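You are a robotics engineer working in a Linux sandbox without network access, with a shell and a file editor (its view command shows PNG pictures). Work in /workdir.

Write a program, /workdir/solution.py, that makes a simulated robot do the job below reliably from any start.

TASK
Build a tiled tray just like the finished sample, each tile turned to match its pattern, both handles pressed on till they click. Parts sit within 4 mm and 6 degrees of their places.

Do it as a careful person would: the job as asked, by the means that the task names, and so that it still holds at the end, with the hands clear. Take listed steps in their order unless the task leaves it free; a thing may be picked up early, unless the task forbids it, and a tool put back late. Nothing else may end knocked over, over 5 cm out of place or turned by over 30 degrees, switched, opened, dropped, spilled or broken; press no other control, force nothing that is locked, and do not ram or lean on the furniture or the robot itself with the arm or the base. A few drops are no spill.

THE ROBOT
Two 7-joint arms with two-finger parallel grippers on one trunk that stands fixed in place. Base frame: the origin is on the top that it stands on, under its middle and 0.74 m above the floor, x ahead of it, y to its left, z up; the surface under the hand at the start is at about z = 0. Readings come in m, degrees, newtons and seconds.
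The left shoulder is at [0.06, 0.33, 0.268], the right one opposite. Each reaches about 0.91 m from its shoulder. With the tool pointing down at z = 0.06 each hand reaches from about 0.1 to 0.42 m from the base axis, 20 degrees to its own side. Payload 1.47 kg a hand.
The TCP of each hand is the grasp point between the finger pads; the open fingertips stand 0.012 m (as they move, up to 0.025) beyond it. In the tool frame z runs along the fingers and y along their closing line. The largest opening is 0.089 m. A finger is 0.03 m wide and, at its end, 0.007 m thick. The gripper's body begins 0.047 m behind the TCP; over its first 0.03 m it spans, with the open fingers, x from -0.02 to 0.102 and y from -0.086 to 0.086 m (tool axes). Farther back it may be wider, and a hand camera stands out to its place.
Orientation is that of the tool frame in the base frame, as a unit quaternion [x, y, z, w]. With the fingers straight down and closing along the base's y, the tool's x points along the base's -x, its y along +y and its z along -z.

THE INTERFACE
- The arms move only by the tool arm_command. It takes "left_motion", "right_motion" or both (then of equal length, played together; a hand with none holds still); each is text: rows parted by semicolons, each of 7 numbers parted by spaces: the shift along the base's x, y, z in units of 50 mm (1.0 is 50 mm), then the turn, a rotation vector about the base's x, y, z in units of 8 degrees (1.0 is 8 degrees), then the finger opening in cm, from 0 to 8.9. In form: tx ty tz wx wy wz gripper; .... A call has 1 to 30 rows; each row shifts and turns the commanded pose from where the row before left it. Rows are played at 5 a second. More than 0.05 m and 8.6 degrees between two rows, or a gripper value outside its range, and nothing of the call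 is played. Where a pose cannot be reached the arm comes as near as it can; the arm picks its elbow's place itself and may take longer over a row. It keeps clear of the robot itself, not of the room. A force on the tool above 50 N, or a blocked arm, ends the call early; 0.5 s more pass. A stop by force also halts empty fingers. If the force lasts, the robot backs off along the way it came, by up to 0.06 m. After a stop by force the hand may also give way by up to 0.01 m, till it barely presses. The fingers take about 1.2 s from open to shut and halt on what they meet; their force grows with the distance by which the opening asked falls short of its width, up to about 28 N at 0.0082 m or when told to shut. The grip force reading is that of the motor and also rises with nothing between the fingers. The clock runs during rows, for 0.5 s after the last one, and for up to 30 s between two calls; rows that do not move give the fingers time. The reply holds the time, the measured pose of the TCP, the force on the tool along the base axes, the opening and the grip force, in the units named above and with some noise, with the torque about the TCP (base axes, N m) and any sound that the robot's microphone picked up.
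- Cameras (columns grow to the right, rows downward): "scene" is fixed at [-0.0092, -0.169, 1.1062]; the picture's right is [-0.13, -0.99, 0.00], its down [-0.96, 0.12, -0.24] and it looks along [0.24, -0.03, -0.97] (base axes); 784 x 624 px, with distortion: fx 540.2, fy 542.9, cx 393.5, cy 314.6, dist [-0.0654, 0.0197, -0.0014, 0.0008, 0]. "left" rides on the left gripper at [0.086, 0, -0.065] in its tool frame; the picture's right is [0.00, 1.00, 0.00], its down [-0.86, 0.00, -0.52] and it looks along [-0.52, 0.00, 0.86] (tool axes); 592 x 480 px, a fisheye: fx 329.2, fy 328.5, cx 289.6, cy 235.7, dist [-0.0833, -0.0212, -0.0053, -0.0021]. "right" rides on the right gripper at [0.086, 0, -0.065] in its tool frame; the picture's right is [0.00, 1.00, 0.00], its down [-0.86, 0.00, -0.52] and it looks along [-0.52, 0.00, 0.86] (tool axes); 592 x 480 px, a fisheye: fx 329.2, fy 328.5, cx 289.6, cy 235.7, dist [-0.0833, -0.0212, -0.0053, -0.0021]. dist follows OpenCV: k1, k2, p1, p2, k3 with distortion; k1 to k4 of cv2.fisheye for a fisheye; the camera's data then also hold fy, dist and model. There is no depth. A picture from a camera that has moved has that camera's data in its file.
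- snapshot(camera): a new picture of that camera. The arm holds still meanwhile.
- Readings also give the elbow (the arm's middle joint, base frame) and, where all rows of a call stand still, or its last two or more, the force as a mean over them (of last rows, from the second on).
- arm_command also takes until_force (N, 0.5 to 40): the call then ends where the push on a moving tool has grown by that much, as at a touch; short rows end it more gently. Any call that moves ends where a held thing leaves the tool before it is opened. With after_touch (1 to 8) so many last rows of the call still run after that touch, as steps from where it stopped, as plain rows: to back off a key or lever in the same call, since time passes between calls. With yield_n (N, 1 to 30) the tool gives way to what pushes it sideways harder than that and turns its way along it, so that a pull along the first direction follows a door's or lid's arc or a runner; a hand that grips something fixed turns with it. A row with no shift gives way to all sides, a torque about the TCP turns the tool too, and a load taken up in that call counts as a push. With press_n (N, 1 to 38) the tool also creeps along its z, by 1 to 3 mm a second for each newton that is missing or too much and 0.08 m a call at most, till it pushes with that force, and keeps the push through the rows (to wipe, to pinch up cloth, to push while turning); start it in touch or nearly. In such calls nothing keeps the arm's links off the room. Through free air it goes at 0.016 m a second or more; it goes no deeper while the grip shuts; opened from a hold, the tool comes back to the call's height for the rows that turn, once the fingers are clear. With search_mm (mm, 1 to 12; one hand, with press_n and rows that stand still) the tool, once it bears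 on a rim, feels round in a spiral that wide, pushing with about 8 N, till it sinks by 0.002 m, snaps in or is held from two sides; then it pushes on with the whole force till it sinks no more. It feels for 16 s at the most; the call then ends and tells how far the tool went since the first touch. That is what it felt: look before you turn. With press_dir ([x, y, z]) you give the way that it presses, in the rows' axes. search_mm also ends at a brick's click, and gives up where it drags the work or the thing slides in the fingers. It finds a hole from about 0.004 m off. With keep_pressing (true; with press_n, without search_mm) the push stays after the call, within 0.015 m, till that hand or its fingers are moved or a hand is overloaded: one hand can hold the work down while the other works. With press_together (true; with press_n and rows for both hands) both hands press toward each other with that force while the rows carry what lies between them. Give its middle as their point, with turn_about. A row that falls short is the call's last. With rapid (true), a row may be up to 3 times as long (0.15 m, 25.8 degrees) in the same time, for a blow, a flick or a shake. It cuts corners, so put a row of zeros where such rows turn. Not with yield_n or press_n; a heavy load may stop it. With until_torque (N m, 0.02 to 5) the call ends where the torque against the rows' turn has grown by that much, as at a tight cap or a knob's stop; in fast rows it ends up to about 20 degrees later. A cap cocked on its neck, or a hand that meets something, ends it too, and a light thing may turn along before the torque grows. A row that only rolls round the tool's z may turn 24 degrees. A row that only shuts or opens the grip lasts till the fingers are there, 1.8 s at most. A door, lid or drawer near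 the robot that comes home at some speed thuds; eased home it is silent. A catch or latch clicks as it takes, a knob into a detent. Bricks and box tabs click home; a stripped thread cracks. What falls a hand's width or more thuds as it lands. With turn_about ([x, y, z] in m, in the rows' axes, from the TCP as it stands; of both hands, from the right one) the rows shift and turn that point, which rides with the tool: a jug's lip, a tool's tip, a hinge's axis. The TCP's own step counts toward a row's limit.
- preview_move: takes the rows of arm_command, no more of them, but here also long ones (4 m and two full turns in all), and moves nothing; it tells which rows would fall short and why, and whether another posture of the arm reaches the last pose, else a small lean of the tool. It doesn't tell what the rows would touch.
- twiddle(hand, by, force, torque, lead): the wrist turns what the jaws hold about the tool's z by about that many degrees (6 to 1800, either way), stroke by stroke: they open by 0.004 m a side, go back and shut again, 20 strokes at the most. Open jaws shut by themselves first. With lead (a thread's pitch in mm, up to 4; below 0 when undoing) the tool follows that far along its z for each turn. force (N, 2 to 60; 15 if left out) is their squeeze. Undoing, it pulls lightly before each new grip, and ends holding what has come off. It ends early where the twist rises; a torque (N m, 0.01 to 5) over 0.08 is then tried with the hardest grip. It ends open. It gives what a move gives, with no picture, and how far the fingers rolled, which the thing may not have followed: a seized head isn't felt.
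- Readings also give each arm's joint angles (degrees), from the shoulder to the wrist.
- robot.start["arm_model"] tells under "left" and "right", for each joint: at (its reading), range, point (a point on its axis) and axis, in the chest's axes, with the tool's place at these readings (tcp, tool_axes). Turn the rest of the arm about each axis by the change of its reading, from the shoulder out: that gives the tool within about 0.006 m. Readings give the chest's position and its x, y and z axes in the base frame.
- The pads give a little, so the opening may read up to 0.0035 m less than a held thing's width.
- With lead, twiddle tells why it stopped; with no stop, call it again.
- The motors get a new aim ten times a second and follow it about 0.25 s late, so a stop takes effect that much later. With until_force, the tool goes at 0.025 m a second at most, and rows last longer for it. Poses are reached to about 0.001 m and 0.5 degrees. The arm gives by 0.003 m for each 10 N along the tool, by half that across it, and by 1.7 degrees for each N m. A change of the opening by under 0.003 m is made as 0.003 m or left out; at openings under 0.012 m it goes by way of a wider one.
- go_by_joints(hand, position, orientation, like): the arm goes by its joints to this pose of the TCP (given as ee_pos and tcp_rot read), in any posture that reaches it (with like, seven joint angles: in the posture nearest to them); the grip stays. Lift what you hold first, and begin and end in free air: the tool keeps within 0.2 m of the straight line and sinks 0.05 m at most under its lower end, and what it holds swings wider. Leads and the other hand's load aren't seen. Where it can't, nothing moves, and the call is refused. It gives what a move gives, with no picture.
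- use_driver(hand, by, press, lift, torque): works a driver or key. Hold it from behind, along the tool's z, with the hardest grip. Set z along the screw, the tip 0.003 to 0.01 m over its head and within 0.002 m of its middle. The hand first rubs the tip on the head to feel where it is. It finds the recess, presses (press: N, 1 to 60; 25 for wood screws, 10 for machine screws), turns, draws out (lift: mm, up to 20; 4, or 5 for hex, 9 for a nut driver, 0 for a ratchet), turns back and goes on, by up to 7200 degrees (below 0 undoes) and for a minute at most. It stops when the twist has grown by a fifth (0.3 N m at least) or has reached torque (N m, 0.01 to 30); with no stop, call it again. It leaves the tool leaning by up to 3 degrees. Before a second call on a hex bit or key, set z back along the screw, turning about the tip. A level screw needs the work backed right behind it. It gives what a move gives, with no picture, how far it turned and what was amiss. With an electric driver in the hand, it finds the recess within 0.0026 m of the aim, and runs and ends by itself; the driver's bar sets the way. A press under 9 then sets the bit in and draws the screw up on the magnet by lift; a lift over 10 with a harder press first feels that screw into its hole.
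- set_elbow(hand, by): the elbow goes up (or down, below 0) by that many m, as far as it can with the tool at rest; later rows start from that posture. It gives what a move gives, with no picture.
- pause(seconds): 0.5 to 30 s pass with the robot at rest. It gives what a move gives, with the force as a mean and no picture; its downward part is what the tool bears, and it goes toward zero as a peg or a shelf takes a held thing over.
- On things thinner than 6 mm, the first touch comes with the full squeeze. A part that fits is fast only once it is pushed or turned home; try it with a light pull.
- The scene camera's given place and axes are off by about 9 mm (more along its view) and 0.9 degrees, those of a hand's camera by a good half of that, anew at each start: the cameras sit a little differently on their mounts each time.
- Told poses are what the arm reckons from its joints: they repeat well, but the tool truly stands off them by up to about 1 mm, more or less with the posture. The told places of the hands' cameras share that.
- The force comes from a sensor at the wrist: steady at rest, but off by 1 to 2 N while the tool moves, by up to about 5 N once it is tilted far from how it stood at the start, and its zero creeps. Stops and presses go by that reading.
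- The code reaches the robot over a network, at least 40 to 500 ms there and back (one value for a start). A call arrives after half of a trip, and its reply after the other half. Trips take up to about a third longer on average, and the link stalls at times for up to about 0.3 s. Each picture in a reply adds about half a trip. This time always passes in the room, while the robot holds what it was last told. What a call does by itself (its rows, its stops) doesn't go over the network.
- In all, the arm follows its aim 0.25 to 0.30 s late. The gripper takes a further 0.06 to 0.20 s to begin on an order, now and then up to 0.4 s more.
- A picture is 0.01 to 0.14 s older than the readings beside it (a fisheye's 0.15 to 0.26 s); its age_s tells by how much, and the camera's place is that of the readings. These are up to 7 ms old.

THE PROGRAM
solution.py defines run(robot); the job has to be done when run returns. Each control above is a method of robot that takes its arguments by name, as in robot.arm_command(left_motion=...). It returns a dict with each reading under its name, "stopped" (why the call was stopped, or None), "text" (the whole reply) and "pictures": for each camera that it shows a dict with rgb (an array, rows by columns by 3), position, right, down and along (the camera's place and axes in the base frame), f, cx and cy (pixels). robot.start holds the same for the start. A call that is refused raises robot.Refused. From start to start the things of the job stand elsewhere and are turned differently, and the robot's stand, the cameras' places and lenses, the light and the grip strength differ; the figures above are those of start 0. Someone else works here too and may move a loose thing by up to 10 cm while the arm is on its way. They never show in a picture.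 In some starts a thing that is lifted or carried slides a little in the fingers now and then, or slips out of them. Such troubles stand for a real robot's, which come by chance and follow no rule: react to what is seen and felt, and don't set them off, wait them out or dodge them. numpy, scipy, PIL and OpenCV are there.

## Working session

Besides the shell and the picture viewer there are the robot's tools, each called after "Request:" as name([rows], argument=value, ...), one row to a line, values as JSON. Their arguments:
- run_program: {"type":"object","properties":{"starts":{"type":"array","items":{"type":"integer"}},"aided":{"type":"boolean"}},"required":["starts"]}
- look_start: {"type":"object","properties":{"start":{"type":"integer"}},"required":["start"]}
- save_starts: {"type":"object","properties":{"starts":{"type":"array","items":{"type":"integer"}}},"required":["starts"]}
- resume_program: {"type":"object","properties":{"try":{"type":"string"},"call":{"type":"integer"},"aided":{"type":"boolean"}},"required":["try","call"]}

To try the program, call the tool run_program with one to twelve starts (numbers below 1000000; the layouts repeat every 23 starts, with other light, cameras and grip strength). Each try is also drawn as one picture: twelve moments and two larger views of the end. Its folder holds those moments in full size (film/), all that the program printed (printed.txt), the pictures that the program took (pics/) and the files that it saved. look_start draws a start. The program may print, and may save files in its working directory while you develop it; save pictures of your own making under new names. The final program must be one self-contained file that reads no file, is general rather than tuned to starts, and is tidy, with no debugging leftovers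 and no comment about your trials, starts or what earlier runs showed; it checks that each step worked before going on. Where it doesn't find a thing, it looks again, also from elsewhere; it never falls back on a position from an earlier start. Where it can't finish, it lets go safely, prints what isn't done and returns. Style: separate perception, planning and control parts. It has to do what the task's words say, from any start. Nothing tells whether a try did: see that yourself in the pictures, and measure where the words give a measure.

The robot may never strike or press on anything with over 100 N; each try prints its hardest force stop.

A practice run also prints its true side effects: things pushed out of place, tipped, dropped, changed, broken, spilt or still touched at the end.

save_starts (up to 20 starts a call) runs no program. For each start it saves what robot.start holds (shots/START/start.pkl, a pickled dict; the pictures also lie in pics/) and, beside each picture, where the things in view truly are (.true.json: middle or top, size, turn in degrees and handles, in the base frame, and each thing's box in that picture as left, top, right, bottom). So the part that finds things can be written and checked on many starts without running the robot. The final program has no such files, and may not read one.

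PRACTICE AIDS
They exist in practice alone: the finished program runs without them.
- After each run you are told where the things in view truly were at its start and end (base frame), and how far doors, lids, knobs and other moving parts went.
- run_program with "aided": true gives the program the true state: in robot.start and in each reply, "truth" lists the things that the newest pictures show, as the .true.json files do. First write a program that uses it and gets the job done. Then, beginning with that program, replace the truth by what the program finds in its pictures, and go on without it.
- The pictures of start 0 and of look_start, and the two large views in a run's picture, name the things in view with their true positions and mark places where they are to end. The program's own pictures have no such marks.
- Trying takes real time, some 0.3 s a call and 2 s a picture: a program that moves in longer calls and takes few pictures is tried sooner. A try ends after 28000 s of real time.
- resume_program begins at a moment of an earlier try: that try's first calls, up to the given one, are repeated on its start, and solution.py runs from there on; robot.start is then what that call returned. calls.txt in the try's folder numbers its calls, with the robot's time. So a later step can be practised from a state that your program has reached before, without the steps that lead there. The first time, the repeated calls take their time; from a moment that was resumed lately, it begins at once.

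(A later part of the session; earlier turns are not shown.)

Request:
run_program(starts=[74,69,75])

```text
start 74: the program ran to its end; ended at 1683 s after 844 calls; force stops 0; side effects: none; picture: runs/025_start74/film.png
truly, at the start (base frame, m): tray bottom middle [0.352, -0.254, 0.02], turned 4.0 degrees; corner tile middle [0.285, 0.048, 0.013], turned -87.0 degrees; border tile middle [0.2, 0.048, 0.013], turned -4.0 degrees; border tile middle [0.463, 0.047, 0.013], turned -179.0 degrees; corner tile middle [0.455, 0.135, 0.013], turned -2.0 degrees; border tile middle [0.37, 0.135, 0.013], turned -91.0 degrees; flower tile middle [0.285, -0.039, 0.013], turned 0.0 degrees; flower tile middle [0.37, 0.042, 0.013], turned 4.0 degrees; border tile middle [0.208, 0.134, 0.013], turned -92.0 degrees; corner tile middle [0.289, 0.134, 0.013], turned 3.0 degrees; border tile middle [0.198, -0.033, 0.013], turned 97.0 degrees; border tile middle [0.462, -0.039, 0.013], turned 179.0 degrees; corner tile middle [0.37, -0.039, 0.013], turned 3.0 degrees; long rail middle [0.271, -0.423, 0.01], turned 5.0 degrees; short rail middle [0.46, -0.505, 0.01], turned -174.0 degrees; long rail middle [0.139, -0.502, 0.01], turned 3.0 degrees
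truly, at the end (base frame, m): tray bottom middle [0.352, -0.21, 0.02], turned -85.0 degrees; corner tile middle [0.295, -0.141, 0.013], turned 5.0 degrees; border tile middle [0.303, -0.24, 0.013], turned 95.0 degrees; border tile middle [0.402, -0.182, 0.013], turned -85.0 degrees; corner tile middle [0.397, -0.132, 0.013], turned -85.0 degrees; border tile middle [0.346, -0.135, 0.013], turned 5.0 degrees; flower tile middle [0.35, -0.185, 0.013], turned -85.0 degrees; flower tile middle [0.355, -0.235, 0.013], turned 95.0 degrees; border tile middle [0.406, -0.232, 0.013], turned -85.0 degrees; corner tile middle [0.307, -0.29, 0.013], turned 95.0 degrees; border tile middle [0.299, -0.191, 0.013], turned 95.0 degrees; border tile middle [0.359, -0.285, 0.013], turned -175.0 degrees; corner tile middle [0.41, -0.281, 0.013], turned -175.0 degrees; long rail middle [0.437, -0.203, 0.018], turned -85.0 degrees; short rail middle [0.362, -0.319, 0.018], turned -175.0 degrees; long rail middle [0.268, -0.217, 0.018], turned 95.0 degrees
#42 Setback: a long rail is not in the right hand
#206 Setback: the border tile does not sit in its place
#281 Setback: a corner tile is not in the right hand
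#358 Setback: TEST: a tile was dragged toward an empty slot
#474 Setback: a border tile is not in the right hand
#509 Setback: a border tile is not in the right hand
#541 Setback: a border tile is not in the right hand
#844 The tray is finished.
#844 cpu 291 pics 188

start 69: the program ran to its end; ended at 1469 s after 762 calls; force stops 0; side effects: none; picture: runs/025_start69/film.png
truly, at the start (base frame, m): tray bottom middle [0.368, -0.434, 0.02], turned 91.0 degrees; corner tile middle [0.285, -0.052, 0.013], turned -87.0 degrees; border tile middle [0.203, -0.056, 0.013], turned -1.0 degrees; border tile middle [0.455, -0.052, 0.013], turned -180.0 degrees; corner tile middle [0.461, 0.029, 0.013], turned -5.0 degrees; border tile middle [0.366, 0.034, 0.013], turned -93.0 degrees; flower tile middle [0.285, -0.139, 0.013], turned 0.0 degrees; flower tile middle [0.37, -0.052, 0.013], turned 3.0 degrees; border tile middle [0.205, 0.037, 0.013], turned -88.0 degrees; corner tile middle [0.282, 0.034, 0.013], turned 3.0 degrees; border tile middle [0.208, -0.135, 0.013], turned 99.0 degrees; border tile middle [0.461, -0.137, 0.013], turned 179.0 degrees; corner tile middle [0.367, -0.145, 0.013], turned 3.0 degrees; long rail middle [0.174, -0.343, 0.01], turned -114.0 degrees; short rail middle [0.32, -0.63, 0.01], turned 0.0 degrees; long rail middle [0.242, -0.591, 0.01], turned -3.0 degrees
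truly, at the end (base frame, m): tray bottom middle [0.345, -0.475, 0.02], turned 83.0 degrees; corner tile middle [0.303, -0.395, 0.013], turned -7.0 degrees; border tile middle [0.393, -0.506, 0.013], turned -97.0 degrees; border tile middle [0.297, -0.445, 0.013], turned 83.0 degrees; corner tile middle [0.406, -0.407, 0.013], turned -97.0 degrees; border tile middle [0.336, -0.549, 0.013], turned 173.0 degrees; flower tile middle [0.349, -0.449, 0.013], turned -97.0 degrees; flower tile middle [0.342, -0.499, 0.013], turned 83.0 degrees; border tile middle [0.354, -0.4, 0.013], turned -7.0 degrees; corner tile middle [0.387, -0.556, 0.013], turned 173.0 degrees; border tile middle [0.399, -0.456, 0.013], turned -97.0 degrees; border tile middle [0.291, -0.494, 0.013], turned 83.0 degrees; corner tile middle [0.285, -0.544, 0.013], turned 83.0 degrees; long rail middle [0.429, -0.485, 0.018], turned 83.0 degrees; short rail middle [0.332, -0.584, 0.018], turned 173.0 degrees; long rail middle [0.261, -0.465, 0.018], turned 83.0 degrees
#183 Setback: the border tile does not sit in its place
#307 Setback: TEST: a tile was dragged toward an empty slot
#380 Setback: a border tile is not in the right hand
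#429 Setback: a flower tile is not in the right hand
#458 Setback: a flower tile is not in the right hand
#762 The tray is finished.
#762 cpu 195 pics 158

start 75: the program ran to its end; ended at 1249 s after 731 calls; force stops 0; side effects: none; picture: runs/025_start75/film.png
truly, at the start (base frame, m): tray bottom middle [0.265, -0.338, 0.02], turned -78.0 degrees; corner tile middle [0.285, -0.052, 0.013], turned -87.0 degrees; border tile middle [0.204, -0.049, 0.013], turned 1.0 degrees; border tile middle [0.464, -0.046, 0.013], turned -175.0 degrees; corner tile middle [0.458, 0.034, 0.013], turned 0.0 degrees; border tile middle [0.37, 0.035, 0.013], turned -91.0 degrees; flower tile middle [0.285, -0.139, 0.013], turned 0.0 degrees; flower tile middle [0.37, -0.052, 0.013], turned 3.0 degrees; border tile middle [0.209, 0.033, 0.013], turned -94.0 degrees; corner tile middle [0.288, 0.034, 0.013], turned 6.0 degrees; border tile middle [0.2, -0.139, 0.013], turned 93.0 degrees; border tile middle [0.451, -0.142, 0.013], turned -173.0 degrees; corner tile middle [0.37, -0.139, 0.013], turned 3.0 degrees; long rail middle [0.255, -0.537, 0.01], turned 0.0 degrees; short rail middle [0.302, -0.643, 0.01], turned 0.0 degrees; long rail middle [0.312, -0.578, 0.01], turned -2.0 degrees
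truly, at the end (base frame, m): tray bottom middle [0.35, -0.397, 0.02], turned -95.0 degrees; corner tile middle [0.292, -0.466, 0.013], turned 84.0 degrees; border tile middle [0.301, -0.367, 0.013], turned 84.0 degrees; border tile middle [0.399, -0.426, 0.013], turned -95.0 degrees; corner tile middle [0.409, -0.326, 0.013], turned -95.0 degrees; border tile middle [0.404, -0.376, 0.013], turned -95.0 degrees; flower tile middle [0.348, -0.421, 0.013], turned 84.0 degrees; flower tile middle [0.353, -0.371, 0.013], turned -96.0 degrees; border tile middle [0.344, -0.47, 0.013], turned 174.0 degrees; corner tile middle [0.395, -0.475, 0.013], turned 175.0 degrees; border tile middle [0.357, -0.321, 0.013], turned -6.0 degrees; border tile middle [0.296, -0.416, 0.013], turned 84.0 degrees; corner tile middle [0.306, -0.317, 0.013], turned -6.0 degrees; long rail middle [0.435, -0.405, 0.018], turned 85.0 degrees; short rail middle [0.36, -0.288, 0.018], turned 174.0 degrees; long rail middle [0.266, -0.389, 0.018], turned -95.0 degrees
#144 Setback: the border tile does not sit in its place
#269 Setback: TEST: a tile was dragged toward an empty slot
#486 Setback: the short rail does not find its pin
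#731 The tray is finished.
#731 cpu 135 pics 138
```

```bash
cd /workdir && for r in 025_start74 025_start69 025_start75; do echo == $r; grep -n -E "DRAG_FREE|TEST|PUSH_APART|SHIFT_ASIDE|Setback" runs/$r/trace.txt | cut -c1-170; done; grep -n -A32 "TEST drag" runs/025_start69/trace.txt | cut -c1-190 | head -90
```

```text
== 025_start74
71:>>> Setback: a long rail is not in the right hand
118:SHIFT_ASIDE 
260:SHIFT_ASIDE 
338:>>> Setback: the border tile does not sit in its place
383:SHIFT_ASIDE 
471:>>> Setback: a corner tile is not in the right hand
599:TEST drag border tile [ 298.35 -182.91   17.47] y-175.22 t0.6
600:DRAG_FREE 
608:>>> Setback: TEST: a tile was dragged toward an empty slot
655:PUSH_APART 
815:>>> Setback: a border tile is not in the right hand
880:>>> Setback: a border tile is not in the right hand
927:SHIFT_ASIDE 
943:>>> Setback: a border tile is not in the right hand
991:PUSH_APART 
== 025_start69
204:SHIFT_ASIDE 
286:>>> Setback: the border tile does not sit in its place
331:SHIFT_ASIDE 
491:TEST drag border tile [ 392.97 -514.15   17.73] y-7.10 t0.3
492:DRAG_FREE 
500:>>> Setback: TEST: a tile was dragged toward an empty slot
547:PUSH_APART 
629:>>> Setback: a border tile is not in the right hand
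720:>>> Setback: a flower tile is not in the right hand
778:>>> Setback: a flower tile is not in the right hand
826:PUSH_APART 
== 025_start75
229:>>> Setback: the border tile does not sit in its place
274:SHIFT_ASIDE 
436:TEST drag border tile [ 399.95 -433.07   17.29] y-5.80 t0.6
437:DRAG_FREE 
445:>>> Setback: TEST: a tile was dragged toward an empty slot
492:PUSH_APART 
818:>>> Setback: the short rail does not find its pin
491:TEST drag border tile [ 392.97 -514.15   17.73] y-7.10 t0.3
492-DRAG_FREE 
493-   #302 t574 arm r p[ 336.5 -505.6   87.6] q[-27 -13  -5 156  -2  36 -24] F[0.3, -0.5, -0.1] w0.0/23   
494-   #303 t576 go_ r p[ 392.6 -514.5   98.3] q[-37  -4   8 146   1  38 -29] F[0.1, -0.4, 0.0] w0.0/23 offlike 3  
495-   #304 t577 arm r p[ 392.3 -514.8   54.5] q[-37   2   8 147  -1  30 -28] F[0.3, -0.3, 0.1] w0.0/23   
496-   #305 t580 arm r p[ 392.4 -514.8   41.3] q[-37   5   8 148  -2  28 -28] F[0.0, -0.3, 0.6] w0.0/23 {'until_force': 3} stopped in row 12 (right hand): TOUCH 
497-       feel <drag_free [-0.57 -0.65  6.43] [-0.23 -0.   -0.11]
498-   #306 t582 arm r p[ 392.6 -508.9   41.3] q[-36   4   8 148  -2  27 -26] F[0.3, -3.4, 5.3] w0.0/22   
499-   #307 t585 arm r p[ 392.7 -506.5   93.4] q[-36  -4   8 147   1  37 -28] F[0.1, -0.4, 0.1] w0.0/23   
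500->>> Setback: TEST: a tile was dragged toward an empty slot
501-RECOVER 
502-   #308 t586 arm r p[ 392.6 -506.5   93.3] q[-36  -4   8 147   1  37 -28] F[0.1, -0.4, 0.1] w4.0/0   
503-   #309 t587 arm r p[ 392.2 -506.4  108.9] q[-36  -7   8 146   1  40 -29] F[0.1, -0.5, 0.0] w4.0/0   
504-   #310 t590 arm r p[ 392.2 -506.4  108.8] q[-36  -7   8 146   1  40 -29] F[0.1, -0.5, 0.0] w88.8/0   
505-   #311 t591 go_ r p[ 333.6 -478.5  141.8] q[-31 -24   2 156   2  49 -60] F[0.1, -0.3, -0.3] w88.8/0 offlike 1  
506-   #312 snap 63
507-   #313 t594 go_ r p[ 351.  -497.5  142.2] q[ -27  -19   -3  151   -1   48 -149] F[0.1, -0.4, 0.2] w88.8/0 offlike 3  
508-   #314 snap 64
509-   #315 t598 go_ r p[241.6 -12.9 256.7] q[  59  -21    1  133    0   68 -120] F[0.0, -0.8, -0.1] w88.8/0 offlike 1  
510-   #316 snap 65
511-   #317 t600 go_ r p[389.1 -33.6 256.1] q[  42   -6    0  119    0   67 -138] F[0.4, -0.6, 0.0] w88.8/0 offlike 1  
512-   #318 snap 66
513-   #319 t604 go_ r p[ 231.7 -342.7  254.2] q[   9  -53  -14  151   -4   94 -149] F[0.0, -0.6, 0.0] w88.8/0 offlike 2  
514-   #320 snap 67
515-   #321 t606 go_ r p[ 406.7 -298.4  256.8] q[   9  -25   -3  136   -2   69 -143] F[-0.2, -0.6, 0.1] w88.8/0 offlike 2  
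516-   #322 snap 68
517-   #323 t609 go_ r p[ 443.1 -512.3  256.8] q[ -13  -10  -12  122   -2   67 -114] F[0.1, -0.5, -0.1] w88.8/0 offlike 1  
518-   #324 snap 69
519-   #325 t611 go_ r p[ 422.5 -727.   256.1] q[ -46   12   -2   97    1   71 -108] F[0.3, -0.6, -0.3] w88.8/0 offlike 0  
520-   #326 snap 70
521-   #327 t614 go_ r p[ 193.4 -746.   256.1] q[-66  -7  -6 120  -1  67 -42] F[0.2, -0.6, 0.2] w88.8/0 offlike 4  
522-   #328 snap 71
523-   #329 t618 go_ r p[ 214.8 -565.6  254.2] q[ -48  -28  -12  137    2   83 -149] F[0.1, -0.4, 0.1] w88.8/0 offlike 3  
```

```bash
cd /workdir && sed -n '470,490p;523,575p' runs/025_start69/trace.txt | cut -c1-170; echo; sed -n '436,445p;463,492p' runs/025_start75/trace.txt | cut -c1-170;  echo; sed -n '599,608p;628,655p' runs/025_start74/trace.txt | cut -c1-170
```

```text
   #289 t552 arm r p[203.5 -55.5  55.9] q[ 52 -10  11 161   4  29 -29] F[0.2, -0.4, 0.1] w62.0/0   
   #290 t554 arm r p[203.9 -55.5  33.5] q[ 52  -5  11 162   2  23 -28] F[0.1, -0.6, 0.2] w62.0/0 {'until_force': 3}  
       feel <come_down [ 0.56 -0.13  0.1 ] [ 0.01 -0.01 -0.24]
   #291 t556 arm r p[203.8 -55.6  33.5] q[ 52  -5  11 162   2  23 -28] F[0.1, -0.3, 0.2] w50.1/25   
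   #292 t557 arm r p[203.5 -55.6  89. ] q[ 52 -17  11 160   5  37 -30] F[0.2, -0.5, -0.3] w50.1/25   
MOUNT 
   #293 t560 go_ r p[ 335.2 -506.7   88. ] q[-28 -13  -5 156  -2  36 -24] F[-0.1, -0.5, -0.6] w50.1/26 offlike 1  
   #294 snap 61
       fit_part <measure_held m0.97 moved [ 0.65  0.03 -0.17] [-0.05 -0.14 -0.03]
       fit_part <measure_held m0.97 moved [ 0.53  0.03 -0.05] [-0.04 -0.22 -0.02]
       fit_outlines <fit_tray m0.98 moved [-0.28 -1.08 -0.45] 0.04
   #295 t562 arm r p[ 388.7 -514.3   56.9] q[-26   1  -3 148   0  30 -23] F[0.2, -0.3, -0.2] w50.1/25   
   #296 t565 arm r p[ 387.7 -514.    33.6] q[-26   5  -3 149   1  25 -23] F[0.3, -0.4, 0.6] w50.1/25 {'until_force': 3} stopped in row 9 (right hand): TOUCH 
       feel <lay_tile [-0.49 -0.16  0.9 ] [-0.01 -0.14  0.11]
   #297 t567 arm r p[ 393.  -514.2   34.2] q[-26   6  -3 148   1  26 -23] F[-0.3, -0.3, -0.3] w50.1/25   
   #298 t568 arm r p[ 393.  -514.3   34.2] q[-26   6  -3 148   1  26 -23] F[0.2, -0.3, 0.0] w56.0/0   
   #299 t570 arm r p[ 393.  -514.3   89.4] q[-25  -3  -4 146   0  36 -22] F[0.3, -0.5, 0.0] w56.0/0   
   #300 t571 arm r p[ 336.2 -506.    87.9] q[-27 -13  -5 156  -2  36 -24] F[0.3, -0.6, 0.1] w56.0/0   
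   #301 snap 62
       fit_outlines <fit_tray m0.98 moved [0.43 0.38 0.12] 0.02
       fit_part <part_in m0.98 moved [ 0.68  0.14 -0.67] [ 0.32  0.22 -0.08]
   #329 t618 go_ r p[ 214.8 -565.6  254.2] q[ -48  -28  -12  137    2   83 -149] F[0.1, -0.4, 0.1] w88.8/0 offlike 3  
   #330 snap 72
       fit_outlines <fit_tray m0.99 moved [-0.34  0.49  0.3 ] 0.03
       take_stock <g missing []
          rack [  0.   -48.07   0.  ] y0.00 t0.0
          tray bottom [ 345.15 -475.29    8.3 ] y82.85 t0.2
          long rail [ 261.24 -465.03   18.08] y82.87 t0.2
          long rail [ 428.92 -485.78   18.51] y82.87 t0.2
          corner tile [ 282.07 -564.19   16.47] y173.74 t0.0
          border tile [ 289.68 -500.93   16.77] y172.86 t0.1
          border tile [ 297.68 -437.32   16.6 ] y172.78 t0.0
          corner tile [ 305.83 -373.74   16.63] y82.89 t0.0
          corner tile [ 384.95 -576.55   16.83] y-97.02 t0.0
          border tile [ 391.59 -506.53   16.85] y-7.03 t0.1
          loose short rail [  34.75 -688.46   10.14] y85.83 t0.0
          loose short rail [ 335.32 -684.92   10.12] y173.52 t0.0
          loose handle [ 212.9  -729.56   40.48] y0.53 t0.0
          loose handle [ 411.66 -806.46    6.29] y178.15 t95.0
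          loose border tile [204.65  37.19  17.04] y2.44 t0.0
          loose border tile [ 207.64 -134.74   17.05] y-171.23 t0.1
          loose border tile [365.82  34.08  17.1 ] y-3.00 t0.0
          loose flower tile [369.98 -52.12  17.16] y3.49 t0.0
          loose corner tile [460.34  29.08  17.71] y84.77 t0.1
          loose flower tile [ 284.82 -139.     16.98] y-0.24 t0.0
PUSH_APART 
   #331 t645 arm r p[ 214.8 -565.8  254. ] q[ -48  -28  -12  137    2   83 -149] F[0.0, -0.6, 0.1] w0.0/24   
   #332 t652 go_ r p[ 400.1 -449.5   90.5] q[-24  -7   5 150   1  37 167] F[-0.1, -0.6, 0.0] w0.0/22 offlike 6  
   #333 snap 73
       fit_outlines <fit_tray m1.00 moved [ 0.35  0.01 -0.23] 0.02
   #334 t654 arm r p[ 400.1 -450.2   56.7] q[-24  -1   4 151   0  30 167] F[-0.1, -0.8, -0.1] w0.0/23   
   #335 t656 arm r p[ 399.9 -450.2   34.9] q[-24   3   4 152  -1  26 168] F[0.0, -0.8, 0.0] w0.0/23 {'until_force': 3}  
       feel <come_down [-0.36 -0.29  0.12] [-0.04  0.14  0.25]
   #336 t659 arm r p[ 395.7 -483.7   34.9] q[-26   4   2 150   0  26 163] F[0.0, -0.3, 0.0] w0.0/22 {'until_force': 5}  
       feel <push [-0.34 -0.06  0.15] [-0.04  0.14  0.25]
   #337 t661 arm r p[ 396.  -473.2   89.8] q[-25  -6   2 149   0  37 164] F[0.1, -0.7, -0.2] w0.0/23   
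FILL border tile [ 25.25 -51.2 ] cpu 104
PICK right border tile [ 207.64 -134.74   17.05] y-171.23 t0.1 cost 2.0 tilt 0 roll 0 along 0 open 62
   #338 t663 arm r p[ 396.2 -473.4   89.4] q[-25  -6   2 149   0  37 164] F[0.0, -0.7, -0.1] w61.6/0   
   #339 t667 go_ r p[ 206.9 -135.3   87.5] q[ 50 -33   4 172   3  41  42] F[0.0, -0.7, -0.3] w61.6/0 offlike 0  
   #340 snap 74
       fit_loose <pick m0.97 border tile [ 208.44 -134.76   17.66] y-171.11 t0.1 moved [ 0.8  -0.01  0.61]
   #341 t669 arm r p[ 208.1 -135.4   55.5] q[ 50 -24   4 174   3  31  42] F[0.1, -0.5, -0.1] w61.6/0   
   #342 t671 arm r p[ 208.3 -134.7   33.5] q[ 49 -18   5 174   3  24  42] F[0.0, -0.7, 0.1] w61.6/0 {'until_force': 3}  
       feel <come_down [-0.15  0.05  0.02] [-0.11  0.05 -0.18]
   #343 t672 arm r p[ 208.3 -134.7   33.7] q[ 49 -18   5 174   4  24  42] F[-0.3, -0.8, 1.1] w50.1/26   
   #344 t674 arm r p[ 208.5 -134.6   88.5] q[ 49 -33   4 172   4  41  42] F[-0.2, -0.8, -0.4] w50.1/26   
MOUNT 
   #345 t678 go_ r p[ 401.1 -450.5   87.7] q[-14  -6  -5 150  -1  36 168] F[0.1, -0.7, -0.5] w50.1/26 offlike 3  
   #346 snap 75
       fit_part <measure_held m0.96 moved [ 0.42 -0.03  0.32] [ 0.05 -0.28 -0.06]
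       fit_part <measure_held m0.96 moved [ 0.63 -0.02  0.12] [ 0.05 -0.15 -0.05]
       fit_outlines <fit_tray m1.00 moved [ 0.36 -0.08 -0.26] 0.18
   #347 t679 arm r p[ 398.3 -449.7   56.7] q[-14  -2  -6 152   0  30 167] F[-0.2, -0.6, -0.4] w50.1/26   

TEST drag border tile [ 399.95 -433.07   17.29] y-5.80 t0.6
DRAG_FREE 
   #264 t459 arm r p[ 399.4 -432.7   88.1] q[-22  -8   6 151   1  36 168] F[-0.5, 0.4, 0.2] w0.0/23   
   #265 t460 go_ r p[ 399.8 -433.5   97.8] q[ -9  -9  -8 150  -2  39 120] F[-0.4, 0.8, 0.3] w0.0/23 offlike 2  
   #266 t462 arm r p[ 399.6 -432.8   54.6] q[ -9  -2  -8 152   0  30 119] F[-0.6, 0.8, -0.2] w0.0/23   
   #267 t465 arm r p[ 400.2 -433.2   41.4] q[ -9   1  -8 153   0  26 118] F[-0.3, 0.5, 0.0] w0.0/23 {'until_force': 3} stopped in row 12 (right hand): TOUCH 
       feel <drag_free [ 0.25 -0.13  6.85] [ 0.03 -0.36 -0.23]
   #268 t467 arm r p[ 400.7 -428.2   41.3] q[ -8   0  -8 153   0  26 119] F[-0.6, -2.9, 5.7] w0.0/23   
   #269 t468 arm r p[ 398.4 -425.9   93.4] q[ -9  -9  -7 152  -2  37 121] F[-0.7, 0.5, -0.1] w0.0/23   
>>> Setback: TEST: a tile was dragged toward an empty slot
   #286 snap 68
   #287 t490 go_ r p[ 383.  -763.9  256.2] q[-47  13  -7  96   2  71 126] F[-0.6, 0.9, 0.0] w88.8/0 offlike 2  
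   #288 snap 69
   #289 t493 go_ r p[ 142.2 -734.6  256.5] q[-74 -12  -4 125  -1  67 102] F[-0.8, 1.0, -0.1] w88.4/0 offlike 2  
   #290 snap 70
   #291 t494 go_ r p[ 236.9 -521.6  254.1] q[-50 -34   9 142  -5  83 138] F[-0.4, 0.5, -0.4] w88.8/0 offlike 0  
   #292 snap 71
       fit_outlines <fit_tray m0.98 moved [-0.16 -0.22  0.48] 0.25
       take_stock <g missing []
          rack [  0.   -54.78   0.  ] y0.00 t0.0
          tray bottom [ 351.93 -396.38    8.48] y84.17 t0.0
          long rail [ 267.83 -388.15   18.54] y84.16 t0.0
          long rail [ 435.88 -404.82   18.4 ] y84.10 t0.0
          corner tile [ 291.   -485.49   17.56] y174.04 t0.0
          border tile [ 297.11 -422.37   17.33] y174.21 t0.1
          border tile [ 303.43 -358.72   17.02] y173.96 t0.1
          corner tile [ 310.21 -295.94   17.22] y83.89 t0.0
          corner tile [ 393.51 -496.54   17.71] y-95.73 t0.0
          border tile [ 400.09 -427.1    17.55] y-5.27 t0.0
          loose short rail [ 302.33 -642.73    9.5 ] y-0.29 t0.0
          loose short rail [ 320.32 -681.75    9.36] y177.03 t0.0
          loose handle [ 356.81 -819.52    6.01] y-136.68 t95.0
          loose handle [ 369.77 -723.53   40.24] y177.33 t0.0
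          loose border tile [369.72  35.23  17.06] y-0.79 t0.0
          loose border tile [208.3   34.12  16.76] y-4.34 t0.0
          loose border tile [ 199.74 -138.02   18.12] y-176.68 t0.1
          loose flower tile [369.44 -51.72  16.81] y3.24 t0.0
          loose corner tile [457.2   34.61  17.76] y90.06 t0.0
          loose flower tile [ 284.34 -138.38   17.15] y-0.41 t0.0
PUSH_APART 

TEST drag border tile [ 298.35 -182.91   17.47] y-175.22 t0.6
DRAG_FREE 
   #353 t707 arm r p[ 298.5 -183.4   87.3] q[ 36 -23  -6 165  -4  38  29] F[0.2, 0.3, 0.3] w0.0/23   
   #354 t708 go_ r p[ 298.3 -183.    97.5] q[ 28 -25   4 165   3  40  30] F[0.4, 0.2, 0.2] w0.0/23 offlike 0  
   #355 t709 arm r p[ 298.8 -183.1   55. ] q[ 28 -16   4 167   2  29  30] F[0.5, 0.1, 0.3] w0.0/23   
   #356 t712 arm r p[ 298.2 -182.5   41.2] q[ 28 -12   4 167   2  25  30] F[0.2, 0.2, 0.4] w0.0/22 {'until_force': 3} stopped in row 12 (right hand): TOUCH 
       feel <drag_free [-0.15  0.41  6.47] [-0.11 -0.    0.  ]
   #357 t714 arm r p[ 299.1 -188.4   41.1] q[ 27 -13   4 168   2  25  29] F[0.4, 3.4, 6.1] w0.0/22   
   #358 t716 arm r p[ 296.9 -190.2   93.7] q[ 27 -26   4 166   2  40  29] F[0.3, 0.1, 0.1] w0.0/22   
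>>> Setback: TEST: a tile was dragged toward an empty slot
   #377 snap 96
   #378 t746 go_ r p[ 169.  -659.9  256.8] q[-70 -25  -2 136  -1  68 -11] F[0.0, 0.2, 0.3] w88.8/0 offlike 2  
   #379 snap 97
   #380 t748 go_ r p[ 218.8 -464.9  256.3] q[-42 -57   1 155   1  82  19] F[0.0, 0.2, 0.0] w88.8/0 offlike 1  
   #381 snap 98
       fit_outlines <fit_tray m0.99 moved [0.08 0.17 0.52] 0.14
       take_stock <g missing []
          rack [ 0.   45.77  0.  ] y0.00 t0.0
          tray bottom [ 352.41 -210.67    8.52] y-85.13 t0.1
          long rail [ 436.6  -203.5    18.57] y-85.17 t0.0
          long rail [ 268.19 -217.77   18.46] y-85.16 t0.1
          corner tile [ 395.61 -110.48   17.14] y4.86 t0.0
          border tile [ 401.24 -175.31   17.04] y4.71 t0.1
          border tile [ 406.41 -238.9    17.18] y4.72 t0.1
          corner tile [ 411.99 -301.98   17.34] y-85.26 t0.1
          corner tile [ 292.81 -119.33   17.17] y94.99 t0.1
          border tile [ 298.36 -188.67   17.06] y-175.24 t0.1
          loose short rail [ 394.99 -551.98   10.47] y0.11 t0.0
          loose short rail [ 459.54 -505.25   10.01] y5.29 t0.0
          loose handle [ 158.46 -713.26    6.11] y-21.82 t95.0
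          loose handle [ 291.35 -621.56    6.62] y154.30 t95.0
          loose border tile [369.78 134.7   17.04] y-0.60 t0.1
          loose border tile [199.76  47.85  17.15] y86.13 t0.0
          loose border tile [574.32  -9.64   9.93] y-103.06 t0.0
          loose corner tile [289.27 133.44  17.01] y92.59 t0.1
          loose flower tile [369.59  41.77  17.12] y3.89 t0.0
          loose flower tile [284.84 -39.31  17.01] y-0.32 t0.0
PUSH_APART 
```

```bash
cd /workdir && grep -H -E "loose (border|corner|flower|upturned).* t([5-9]\.|[0-9]{2})" runs/0[12]*/trace.txt | awk -F: '{print $1, $2}' | sed 's/runs\///; s/\/trace.txt//' | cut -c1-120 | head -40; echo; grep -h "Setback" runs/02[1-5]*/printed.txt | sed 's/^#[0-9]* //' | sort | uniq -c | sort -rn | head -40
```

```text
016_start17           loose corner tile [ 190.51 -664.69   25.52] y163.57 t24.3
016_start17           loose corner tile [ 354.28 -239.97   28.88] y-13.12 t10.5
016_start45           loose corner tile [284.13  52.9   17.84] y97.59 t16.8
016_start45           loose corner tile [432.52 -19.44  16.78] y111.39 t9.2
016_start7           loose flower tile [292.41  52.47  21.49] y22.60 t10.7
016_start7           loose flower tile [288.35  51.83  21.84] y23.96 t6.4
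016_start7           loose flower tile [289.73  48.54  21.1 ] y18.68 t9.8
018_start17           loose flower tile [399.65 -78.54  14.55] y44.73 t8.5
018_start25           loose corner tile [347.56  31.03  27.49] y99.69 t28.7
018_start25           loose corner tile [348.08  32.27  27.7 ] y99.74 t29.5
018_start25           loose border tile [447.72 187.79  14.34] y-137.34 t10.4
018_start25           loose border tile [448.1  187.12  14.8 ] y-137.46 t10.8
018_start25           loose border tile [447.42 187.62  14.81] y-137.52 t10.8
018_start25           loose border tile [447.62 187.16  15.35] y-137.59 t10.9
018_start25           loose border tile [447.81 187.39  15.03] y-137.33 t10.5
018_start27           loose corner tile [399.32  19.78  21.73] y-95.24 t10.7
018_start28           loose border tile [ 384.48 -320.31   24.99] y-81.83 t12.4
018_start33           loose border tile [ 208.87 -144.33   18.72] y84.37 t6.9
019_start25           loose corner tile [355.89 122.35  13.96] y136.96 t8.8
019_start28           loose corner tile [505.76 -17.68  13.62] y89.94 t10.5
019_start47           loose flower tile [347.47 -40.04  23.73] y-54.35 t9.1
019_start55           loose border tile [402.02  66.6   23.11] y-46.32 t13.2
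020_start48           loose border tile [337.41 299.13  16.06] y-147.91 t6.1
020_start48           loose corner tile [347.21 361.65  14.64] y170.70 t11.9
020_start56           loose border tile [ 281.35 -188.72   20.25] y33.13 t8.9
021_start50           loose corner tile [363.55  97.43  17.86] y-69.85 t23.8
021_start64           loose border tile [ 263.73 -190.91   17.58] y134.87 t16.2
023_start50           loose flower tile [373.32 318.53  16.  ] y0.60 t17.2
024_start70           loose flower tile [308.55 -38.43  21.54] y58.57 t10.6
024_start72           loose flower tile [490.12 204.95  15.72] y-129.95 t13.6
024_start78           loose flower tile [312.59 112.12  21.  ] y-33.49 t24.4
024_start78           loose flower tile [312.27 112.3   20.76] y-33.06 t24.5
024_start78           loose flower tile [312.5  112.63  19.59] y-33.22 t24.6
025_start74           loose border tile [ 358.06 -295.18   22.82] y-76.38 t11.5

     17 Setback: no hand can take a border tile
     14 Setback: the place of a border tile cannot be reached
      8 Setback: a flower tile is not in the left hand
      8 Setback: a border tile is not in the right hand
      7 Setback: the fingers met something on their way down
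      7 Setback: a corner tile is not in the right hand
      5 Setback: the tray is no longer where it was
      5 Setback: the short rail does not find its pin
      5 Setback: the handle does not find its pin
      4 Setback: a handle is not in the right hand
      4 Setback: a handle does not click on
      4 Setback: a corner tile is not in the left hand
      4 Setback: a border tile is not in the left hand
      3 Setback: the fingers do not get all the way down
      3 Setback: the border tile does not sit in its place
      3 Setback: a short rail is not in the right hand
      3 Setback: a long rail is not in the right hand
      3 Setback: TEST: a tile was dragged toward an empty slot
      2 Setback: the long rail finds no pin under it
      2 Setback: the long rail does not find its pin
      2 Setback: a flower tile is not in the right hand
      1 Setback: the long rail does not go down on its pins
      1 Setback: could not see: long rail
      1 Setback: a handle is no longer where it was
      1 Setback: a border tile is no longer where it was
```

```bash
cd /workdir && cat src/a_base.py src/b_parts.py
```

```text
"""Builds the tiled tray: long rails, twelve tiles, short rails, two handles.

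The file has five parts: geometry, what is known of the parts, perception, planning and control.
Lengths are in metres and angles in radians unless a name says otherwise. Poses are 4 x 4 matrices.
"""
import functools
import itertools
import re

import cv2
import numpy as np
from numpy.linalg import inv as inverse
from scipy.optimize import least_squares
from scipy.sparse.csgraph import dijkstra
from scipy.spatial.transform import Rotation

# ======================================================================================
# Geometry
# ======================================================================================

MM = 0.001
DEG = np.pi / 180
X, Y, Z = np.eye(3)


def pose(position=(0, 0, 0), rotvec=(0, 0, 0)):
    matrix = np.eye(4)
    matrix[:3, :3] = cv2.Rodrigues(np.array(rotvec, float))[0]
    matrix[:3, 3] = position
    return matrix


def shift(x=0.0, y=0.0, z=0.0):
    return pose((x, y, z))


def turn(axis, angle):
    return pose(rotvec=axis * angle)


def flat_pose(x, y, z, yaw):
    return pose((x, y, z), (0, 0, yaw))


def apply(matrix, points):
    return np.asarray(points, float) @ matrix[:3, :3].T + matrix[:3, 3]


def rotvec_of(matrix):
    return Rotation.from_matrix(matrix[:3, :3]).as_rotvec()


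def yaw_of(matrix):
    return np.arctan2(matrix[1, 0], matrix[0, 0])


def tilt_of(matrix):
    return np.arccos(np.clip(matrix[2, 2], -1, 1))


def wrap(angle, period=2 * np.pi):
    return (angle + period / 2) % period - period / 2


def norm(vectors):
    return np.linalg.norm(vectors, axis=-1)


def unit(vectors):
    return vectors / np.maximum(norm(vectors), 1e-12)[..., None]


def gap_between(a, b):
    """Distance and angle from pose a to pose b."""
    return norm(a[:3, 3] - b[:3, 3]), norm(rotvec_of(inverse(a) @ b))


def blend(a, b, share):
    """The pose that lies that share of the straight way from a to b."""
    result = pose(rotvec=share * rotvec_of(b @ inverse(a))) @ a
    result[:3, 3] = a[:3, 3] + share * (b[:3, 3] - a[:3, 3])
    return result


def tool_pose(position, yaw, pitch=0.0):
    """Tool pointing down with its camera facing along yaw; pitch turns the camera's gaze downward."""
    return pose(position, (0, 0, yaw)) @ turn(Y, pitch + np.pi)


def grid(xs, ys, z=0.0):
    return np.stack(np.broadcast_arrays(np.asarray(xs)[:, None], np.asarray(ys)[None, :], z), -1)


def rotations(axis, angles):
    cross = np.cross(np.eye(3), axis)
    angles = np.asarray(angles)[..., None, None]
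    return np.eye(3) + np.sin(angles) * cross + (1 - np.cos(angles)) * cross @ cross


def rotate(matrices, vectors):
    return (matrices @ np.asarray(vectors)[..., None])[..., 0]


def unrotate(matrices, vectors):
    return rotate(np.swapaxes(matrices, -1, -2), vectors)


def dot(a, b):
    return np.sum(a * b, -1)


def angle_about(axis, a, b):
    """The turn about an axis that takes a toward b."""
    return np.arctan2(dot(axis, np.cross(a, b)), dot(a, b) - dot(a, axis) * dot(b, axis))


def angles_giving(axis, a, b, product):
    """Both turns of a about an axis after which its dot product with b is as asked (nan if none)."""
    along = dot(a, axis) * dot(b, axis)
    with np.errstate(invalid="ignore", divide="ignore"):
        spread = np.arccos((product - along) / (norm(np.cross(axis, a)) * norm(np.cross(axis, b))))
    return angle_about(axis, a, b) + spread, angle_about(axis, a, b) - spread


def beads(radius, *corners, step=0.04):
    """Spheres (x, y, z, radius) strung along a polyline."""
    corners = np.array(corners, float)
    lines = [np.linspace(a, b, int(norm(b - a) / step) + 1, endpoint=False) for a, b in zip(corners, corners[1:])]
    centres = np.vstack(lines + [corners[-1:]])
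    return np.c_[centres, np.full(len(centres), radius)]


def moved_spheres(matrix, spheres):
    return np.c_[apply(matrix, spheres[:, :3]), spheres[:, 3]]


class Solid:
    """A convex prism: a counter-clockwise outline in the xy plane of a frame, drawn out along its z."""

    def __init__(self, frame, outline, length):
        outline = np.array(outline, float)
        count = len(outline)
        low, high = (apply(frame, np.c_[outline, np.full(count, z)]) for z in (-length / 2, length / 2))
        this, after = np.arange(count), np.roll(np.arange(count), -1)
        self.frame, self.half = frame, np.append(abs(outline).max(0), length / 2)
        self.corners = np.vstack([low, high])
        self.normals = np.vstack([unit(np.cross(low[after] - low, frame[:3, 2])), -frame[:3, 2], frame[:3, 2]])
        self.offsets = dot(self.normals, np.vstack([low, low[:1], high[:1]]))
        self.edges = np.stack([np.vstack([low[after], low, high]), np.vstack([high[after], low[after], high[after]])], 1)
        self.faces = np.c_[np.tile(this, 3), np.r_[after, np.full(count, count), np.full(count, count + 1)]]

    def outline(self, eye):
        """The edges that bound the solid as seen from an eye, and the outward normals of their planes of sight."""
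        facing = self.normals @ eye > self.offsets
        edges = self.edges[facing[self.faces[:, 0]] != facing[self.faces[:, 1]]]
        outward = unit(np.cross(edges[:, 0] - eye, edges[:, 1] - eye))
        return edges, outward * np.sign(outward @ (eye - self.frame[:3, 3]))[:, None]

    def overlaps(self, eye, points):
        """Whether the lines of sight through points meet the solid."""
        return ((points - eye) @ self.outline(eye)[1].T < 0).all(-1)

    def hides(self, eye, points):
        facing = self.normals @ eye > self.offsets
        behind = (points @ self.normals[facing].T < self.offsets[facing] - 0.3 * MM).all(-1)
        return behind & self.overlaps(eye, points) & facing.any()


def block(xs, ys, zs, frame=np.eye(4)):
    """A box from its extents in mm."""
    centre, size = np.mean([xs, ys, zs], 1) * MM, np.ptp([xs, ys, zs], axis=1) * MM
    return Solid(frame @ shift(*centre), np.array([(1, 1), (-1, 1), (-1, -1), (1, -1)]) * size[:2] / 2, size[2])


def circle(x, y, radius, count=16):
    angles = np.arange(count) * 2 * np.pi / count
    return np.c_[x + radius * np.cos(angles), y + radius * np.sin(angles)]


def rod(a, b, diameter):
    """A round bar between two points with the same y, in mm."""
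    a, b = np.array(a) * MM, np.array(b) * MM
    frame = pose((a + b) / 2, Y * np.arctan2(b[0] - a[0], b[2] - a[2]))
    return Solid(frame, circle(0, 0, 1.01 * diameter * MM / 2), norm(b - a))


def box_gaps(points, frames, halves):
    """Signed distances from points [..., 3] to boxes: [..., boxes]."""
    axes = frames[:, :3, :3]
    local = (points @ axes.transpose(1, 0, 2).reshape(3, -1)).reshape(*points.shape[:-1], -1, 3)
    beyond = abs(local - unrotate(axes, frames[:, :3, 3])) - halves
    return norm(np.maximum(beyond, 0)) + np.minimum(beyond.max(-1), 0)


# ======================================================================================
# The parts, the finished tray, the gripper and the bench
# ======================================================================================

BLUE, GOLD, WHITE, RED = (.04, .12, .62), (.92, .66, .14), (.92, .92, .88), (.78, .16, .08)
GREEN, ORANGE, YELLOW = (.13, .42, .17), (.88, .45, .08), (.95, .80, .22)


def petal(x, y, degrees, start, end, half_width):
    outline = [(start + (end - start) * s, half_width * w)
               for s, w in ((0, 0), (.53, 1), (.84, .85), (1, 0), (.84, -.85), (.53, -1))]
    return np.array(outline) @ rotations(Z, degrees * DEG)[:2, :2].T + (x, y)


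def stripe(x0, x1, y0=-30, y1=30):
    return np.array([(x0, y0), (x1, y0), (x1, y1), (x0, y1)], float)


def corner_pattern():
    shapes = [(BLUE, stripe(-30, 30)), (GOLD, stripe(13.4, 16.5, -30, 16.5)), (GOLD, stripe(-30, 16.5, 13.4, 16.5))]
    for degrees in (192.75, 225, 257.25):
        shapes += [(WHITE, petal(13, 13, degrees, 5.4, 39, 5.8)), (GOLD, petal(13, 13, degrees, 14.9, 30.8, 2.5))]
    return shapes + [(RED, circle(12.5, 12.5, 6, 48))]


def border_pattern():
    shapes = [(WHITE, stripe(-30, 30)), (GOLD, stripe(13.3, 30)), (BLUE, stripe(16.55, 30)),
              (GREEN, stripe(-11, 9.9, -.42, .42))]
    shapes += [(GREEN, petal(9.9, 0, 180 + degrees, 3.4, 24.75, 3.75)) for degrees in (-66, -33, 33, 66)]
    shapes += [(RED, circle(-14.05 + y, -x, 2.87, 48)) for x, y in circle(0, 0, 4.48, 5)]
    return shapes + [(GOLD, circle(-14.05, 0, 2.47, 48))]


def flower_pattern():
    shapes = [(WHITE, stripe(-30, 30)), (YELLOW, circle(25.2, 0, 49, 96)), (ORANGE, petal(25.2, 0, 180, 8.4, 44.2, 5.3))]
    for degrees, length, half_width in ((25, 38, 4.7), (50, 28.9, 3.8), (75, 25.9, 3.6)):
        shapes += [(ORANGE, petal(25.2, 0, 180 + side * degrees, 8.4, length, half_width)) for side in (1, -1)]
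    return shapes + [(colour, circle(25.2, 0, radius, 48)) for colour, radius in ((BLUE, 13), (WHITE, 7.8), (RED, 4.1))]


def painted(shapes):
    """A tile's face at two pixels a millimetre, indexed [x, y]."""
    face = np.zeros((500, 500, 3), np.float32)
    for colour, outline in shapes:
        cv2.fillPoly(face, [np.round(((outline[:, ::-1] + 25) * 10 - 0.5) * 16).astype(np.int32)], colour, shift=4)
    return cv2.resize(face, (100, 100), interpolation=cv2.INTER_AREA)


class Kind:
    """The shape and look of a sort of part, in its own frame: x along it, z up as it sits in the tray."""

    def __init__(self, name, colour, plain, shiny=(), face=None):
        self.name, self.colour, self.face = name, colour, face
        self.plain, self.solids = plain, [*plain, *shiny]
        self.corners = np.vstack([solid.corners for solid in self.solids])
        self.length, self.width, self.height = np.ptp(self.corners, axis=0)


class Part:
    def __init__(self, kind, placement):
        self.kind, self.pose = kind, placement

    def corners(self):
        return apply(self.pose, self.kind.corners)

    def resting(self, height=0.0):
        """The same part with its lowest point at a height."""
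        return Part(self.kind, shift(z=height - self.corners()[:, 2].min()) @ self.pose)


def boxes_of(parts, pins=True):
    solids = [(part.pose @ solid.frame, solid.half)
              for part in parts for solid in (part.kind.solids if pins else part.kind.plain)]
    return tuple(np.array(column) for column in zip(*solids))


def rail_kind(name, length, tongue):
    end = length / 2
    return Kind(name, "dark wood", [block((17 - end, end - 17), (-8, 8), (-10, 10)), block((-end, end), (-8, 8), tongue)])


def handle_kind():
    solids = [rod((-53, 0, 0), (53, 0, 0), 10.5)]
    for side in (1, -1):
        solids += [rod((side * x0, 0, -z0), (side * x1, 0, -z1), diameter) for x0, z0, x1, z1, diameter in (
            (51.7, -0.2, 80.6, 8.8, 10.5), (78.5, 7.5, 85, 14, 10.5), (84.5, 12, 84.5, 25, 10.5), (84.5, 24, 84.5, 40, 16))]
    return Kind("handle", "black", solids)


TILE_BLOCK = block((-25, 25), (-25, 25), (-9, 0))
CORNER, BORDER, FLOWER = TILES = [Kind(name, "glaze", [TILE_BLOCK], face=painted(shapes)) for name, shapes in (
    ("corner tile", corner_pattern()), ("border tile", border_pattern()), ("flower tile", flower_pattern()))]
UPTURNED = Kind("face-down tile", "buff", [block((-25, 25), (-25, 25), (-4.5, 4.5))])
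LONG_RAIL, SHORT_RAIL = RAILS = rail_kind("long rail", 235, (-10, 0)), rail_kind("short rail", 185, (0, 10))
HANDLE = handle_kind()
PIN_PLACES = [(x, y) for x in (109.5, -109.5) for y in (84.5, -84.5)]
PIN_TOP = 31 * MM
BOARD = Kind("tray bottom", "light wood", [block((-117.5, 117.5), (-92.5, 92.5), (-8, 0))],
             [rod((x, y, 0), (x, y, PIN_TOP / MM), 5) for x, y in PIN_PLACES])
TILE_ON_RACK = 17 * MM


def fingertip(opening):
    """How far the fingertips stand beyond the TCP: the fingers swing on links."""
    return np.sqrt(0.055 ** 2 - (opening / 2 - 0.009) ** 2) - 0.0293


def gripper_kind(opening):
    """The gripper in the tool frame, a little enlarged: what it hides from its camera."""
    tip, half = fingertip(opening) / MM, opening / 2 / MM
    solids = [block((-30, 44), (-46, 46), (-150, -41))]
    for side in (1, -1):
        solids += [block((-17, 17), side * np.array([half - 1.5, half + out]), (tip - back, tip - front))
                   for out, front, back in ((10, -2, 20), (14, 12, 45), (26, 34, 60), (44, 48, 90))]
    return Kind("gripper", "black", solids)


# The bench, in a frame under the middle of the tile rack's width.
RACK_X = 0.33
BENCH_TOP = np.array([(-0.1, -0.865), (0.74, 0.17)])
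RACK = Kind("rack", "buff", [block((168, 490), (y - 16, y + 16), (0, 8)) for y in (-86, 0, 86)]
            + [block((325, 334), (-86, 86), (0, 2))])
SAMPLE = shift(0.606, -0.295, 0.1225) @ turn(Y, -55 * DEG) @ turn(Z, 90 * DEG)
FIXTURES = Kind("fixtures", "", [
    block((765, 1000), (-1200, 1500), (0, 1500)),    # back wall
    block((-600, 1000), (-1200, -897), (0, 1500)),   # side wall
    block((518, 690), (-432, -158), (0, 44)),        # the sample's stand
    block((-119, 119), (-94, 94), (-60, 21), SAMPLE),
    *(block((x - 8, x + 8), (-half, half), (20, top), SAMPLE) for x in (109.5, -109.5) for half, top in ((92, 54), (60, 66))),
    block((160, 480), (180, 500), (0, 55)),          # a board with food
    block((100, 750), (500, 1500), (0, 170)),        # a pot and more beside it
    block((560, 750), (380, 1500), (0, 300))])       # a sign
PEDESTALS = Kind("arm bases and mast", "", [rod((x, y, 0), (x, y, height), diameter) for x, y, height, diameter in (
    (60, 330, 330, 100), (60, -330, 330, 100), (0, 0, 110, 100))])
```

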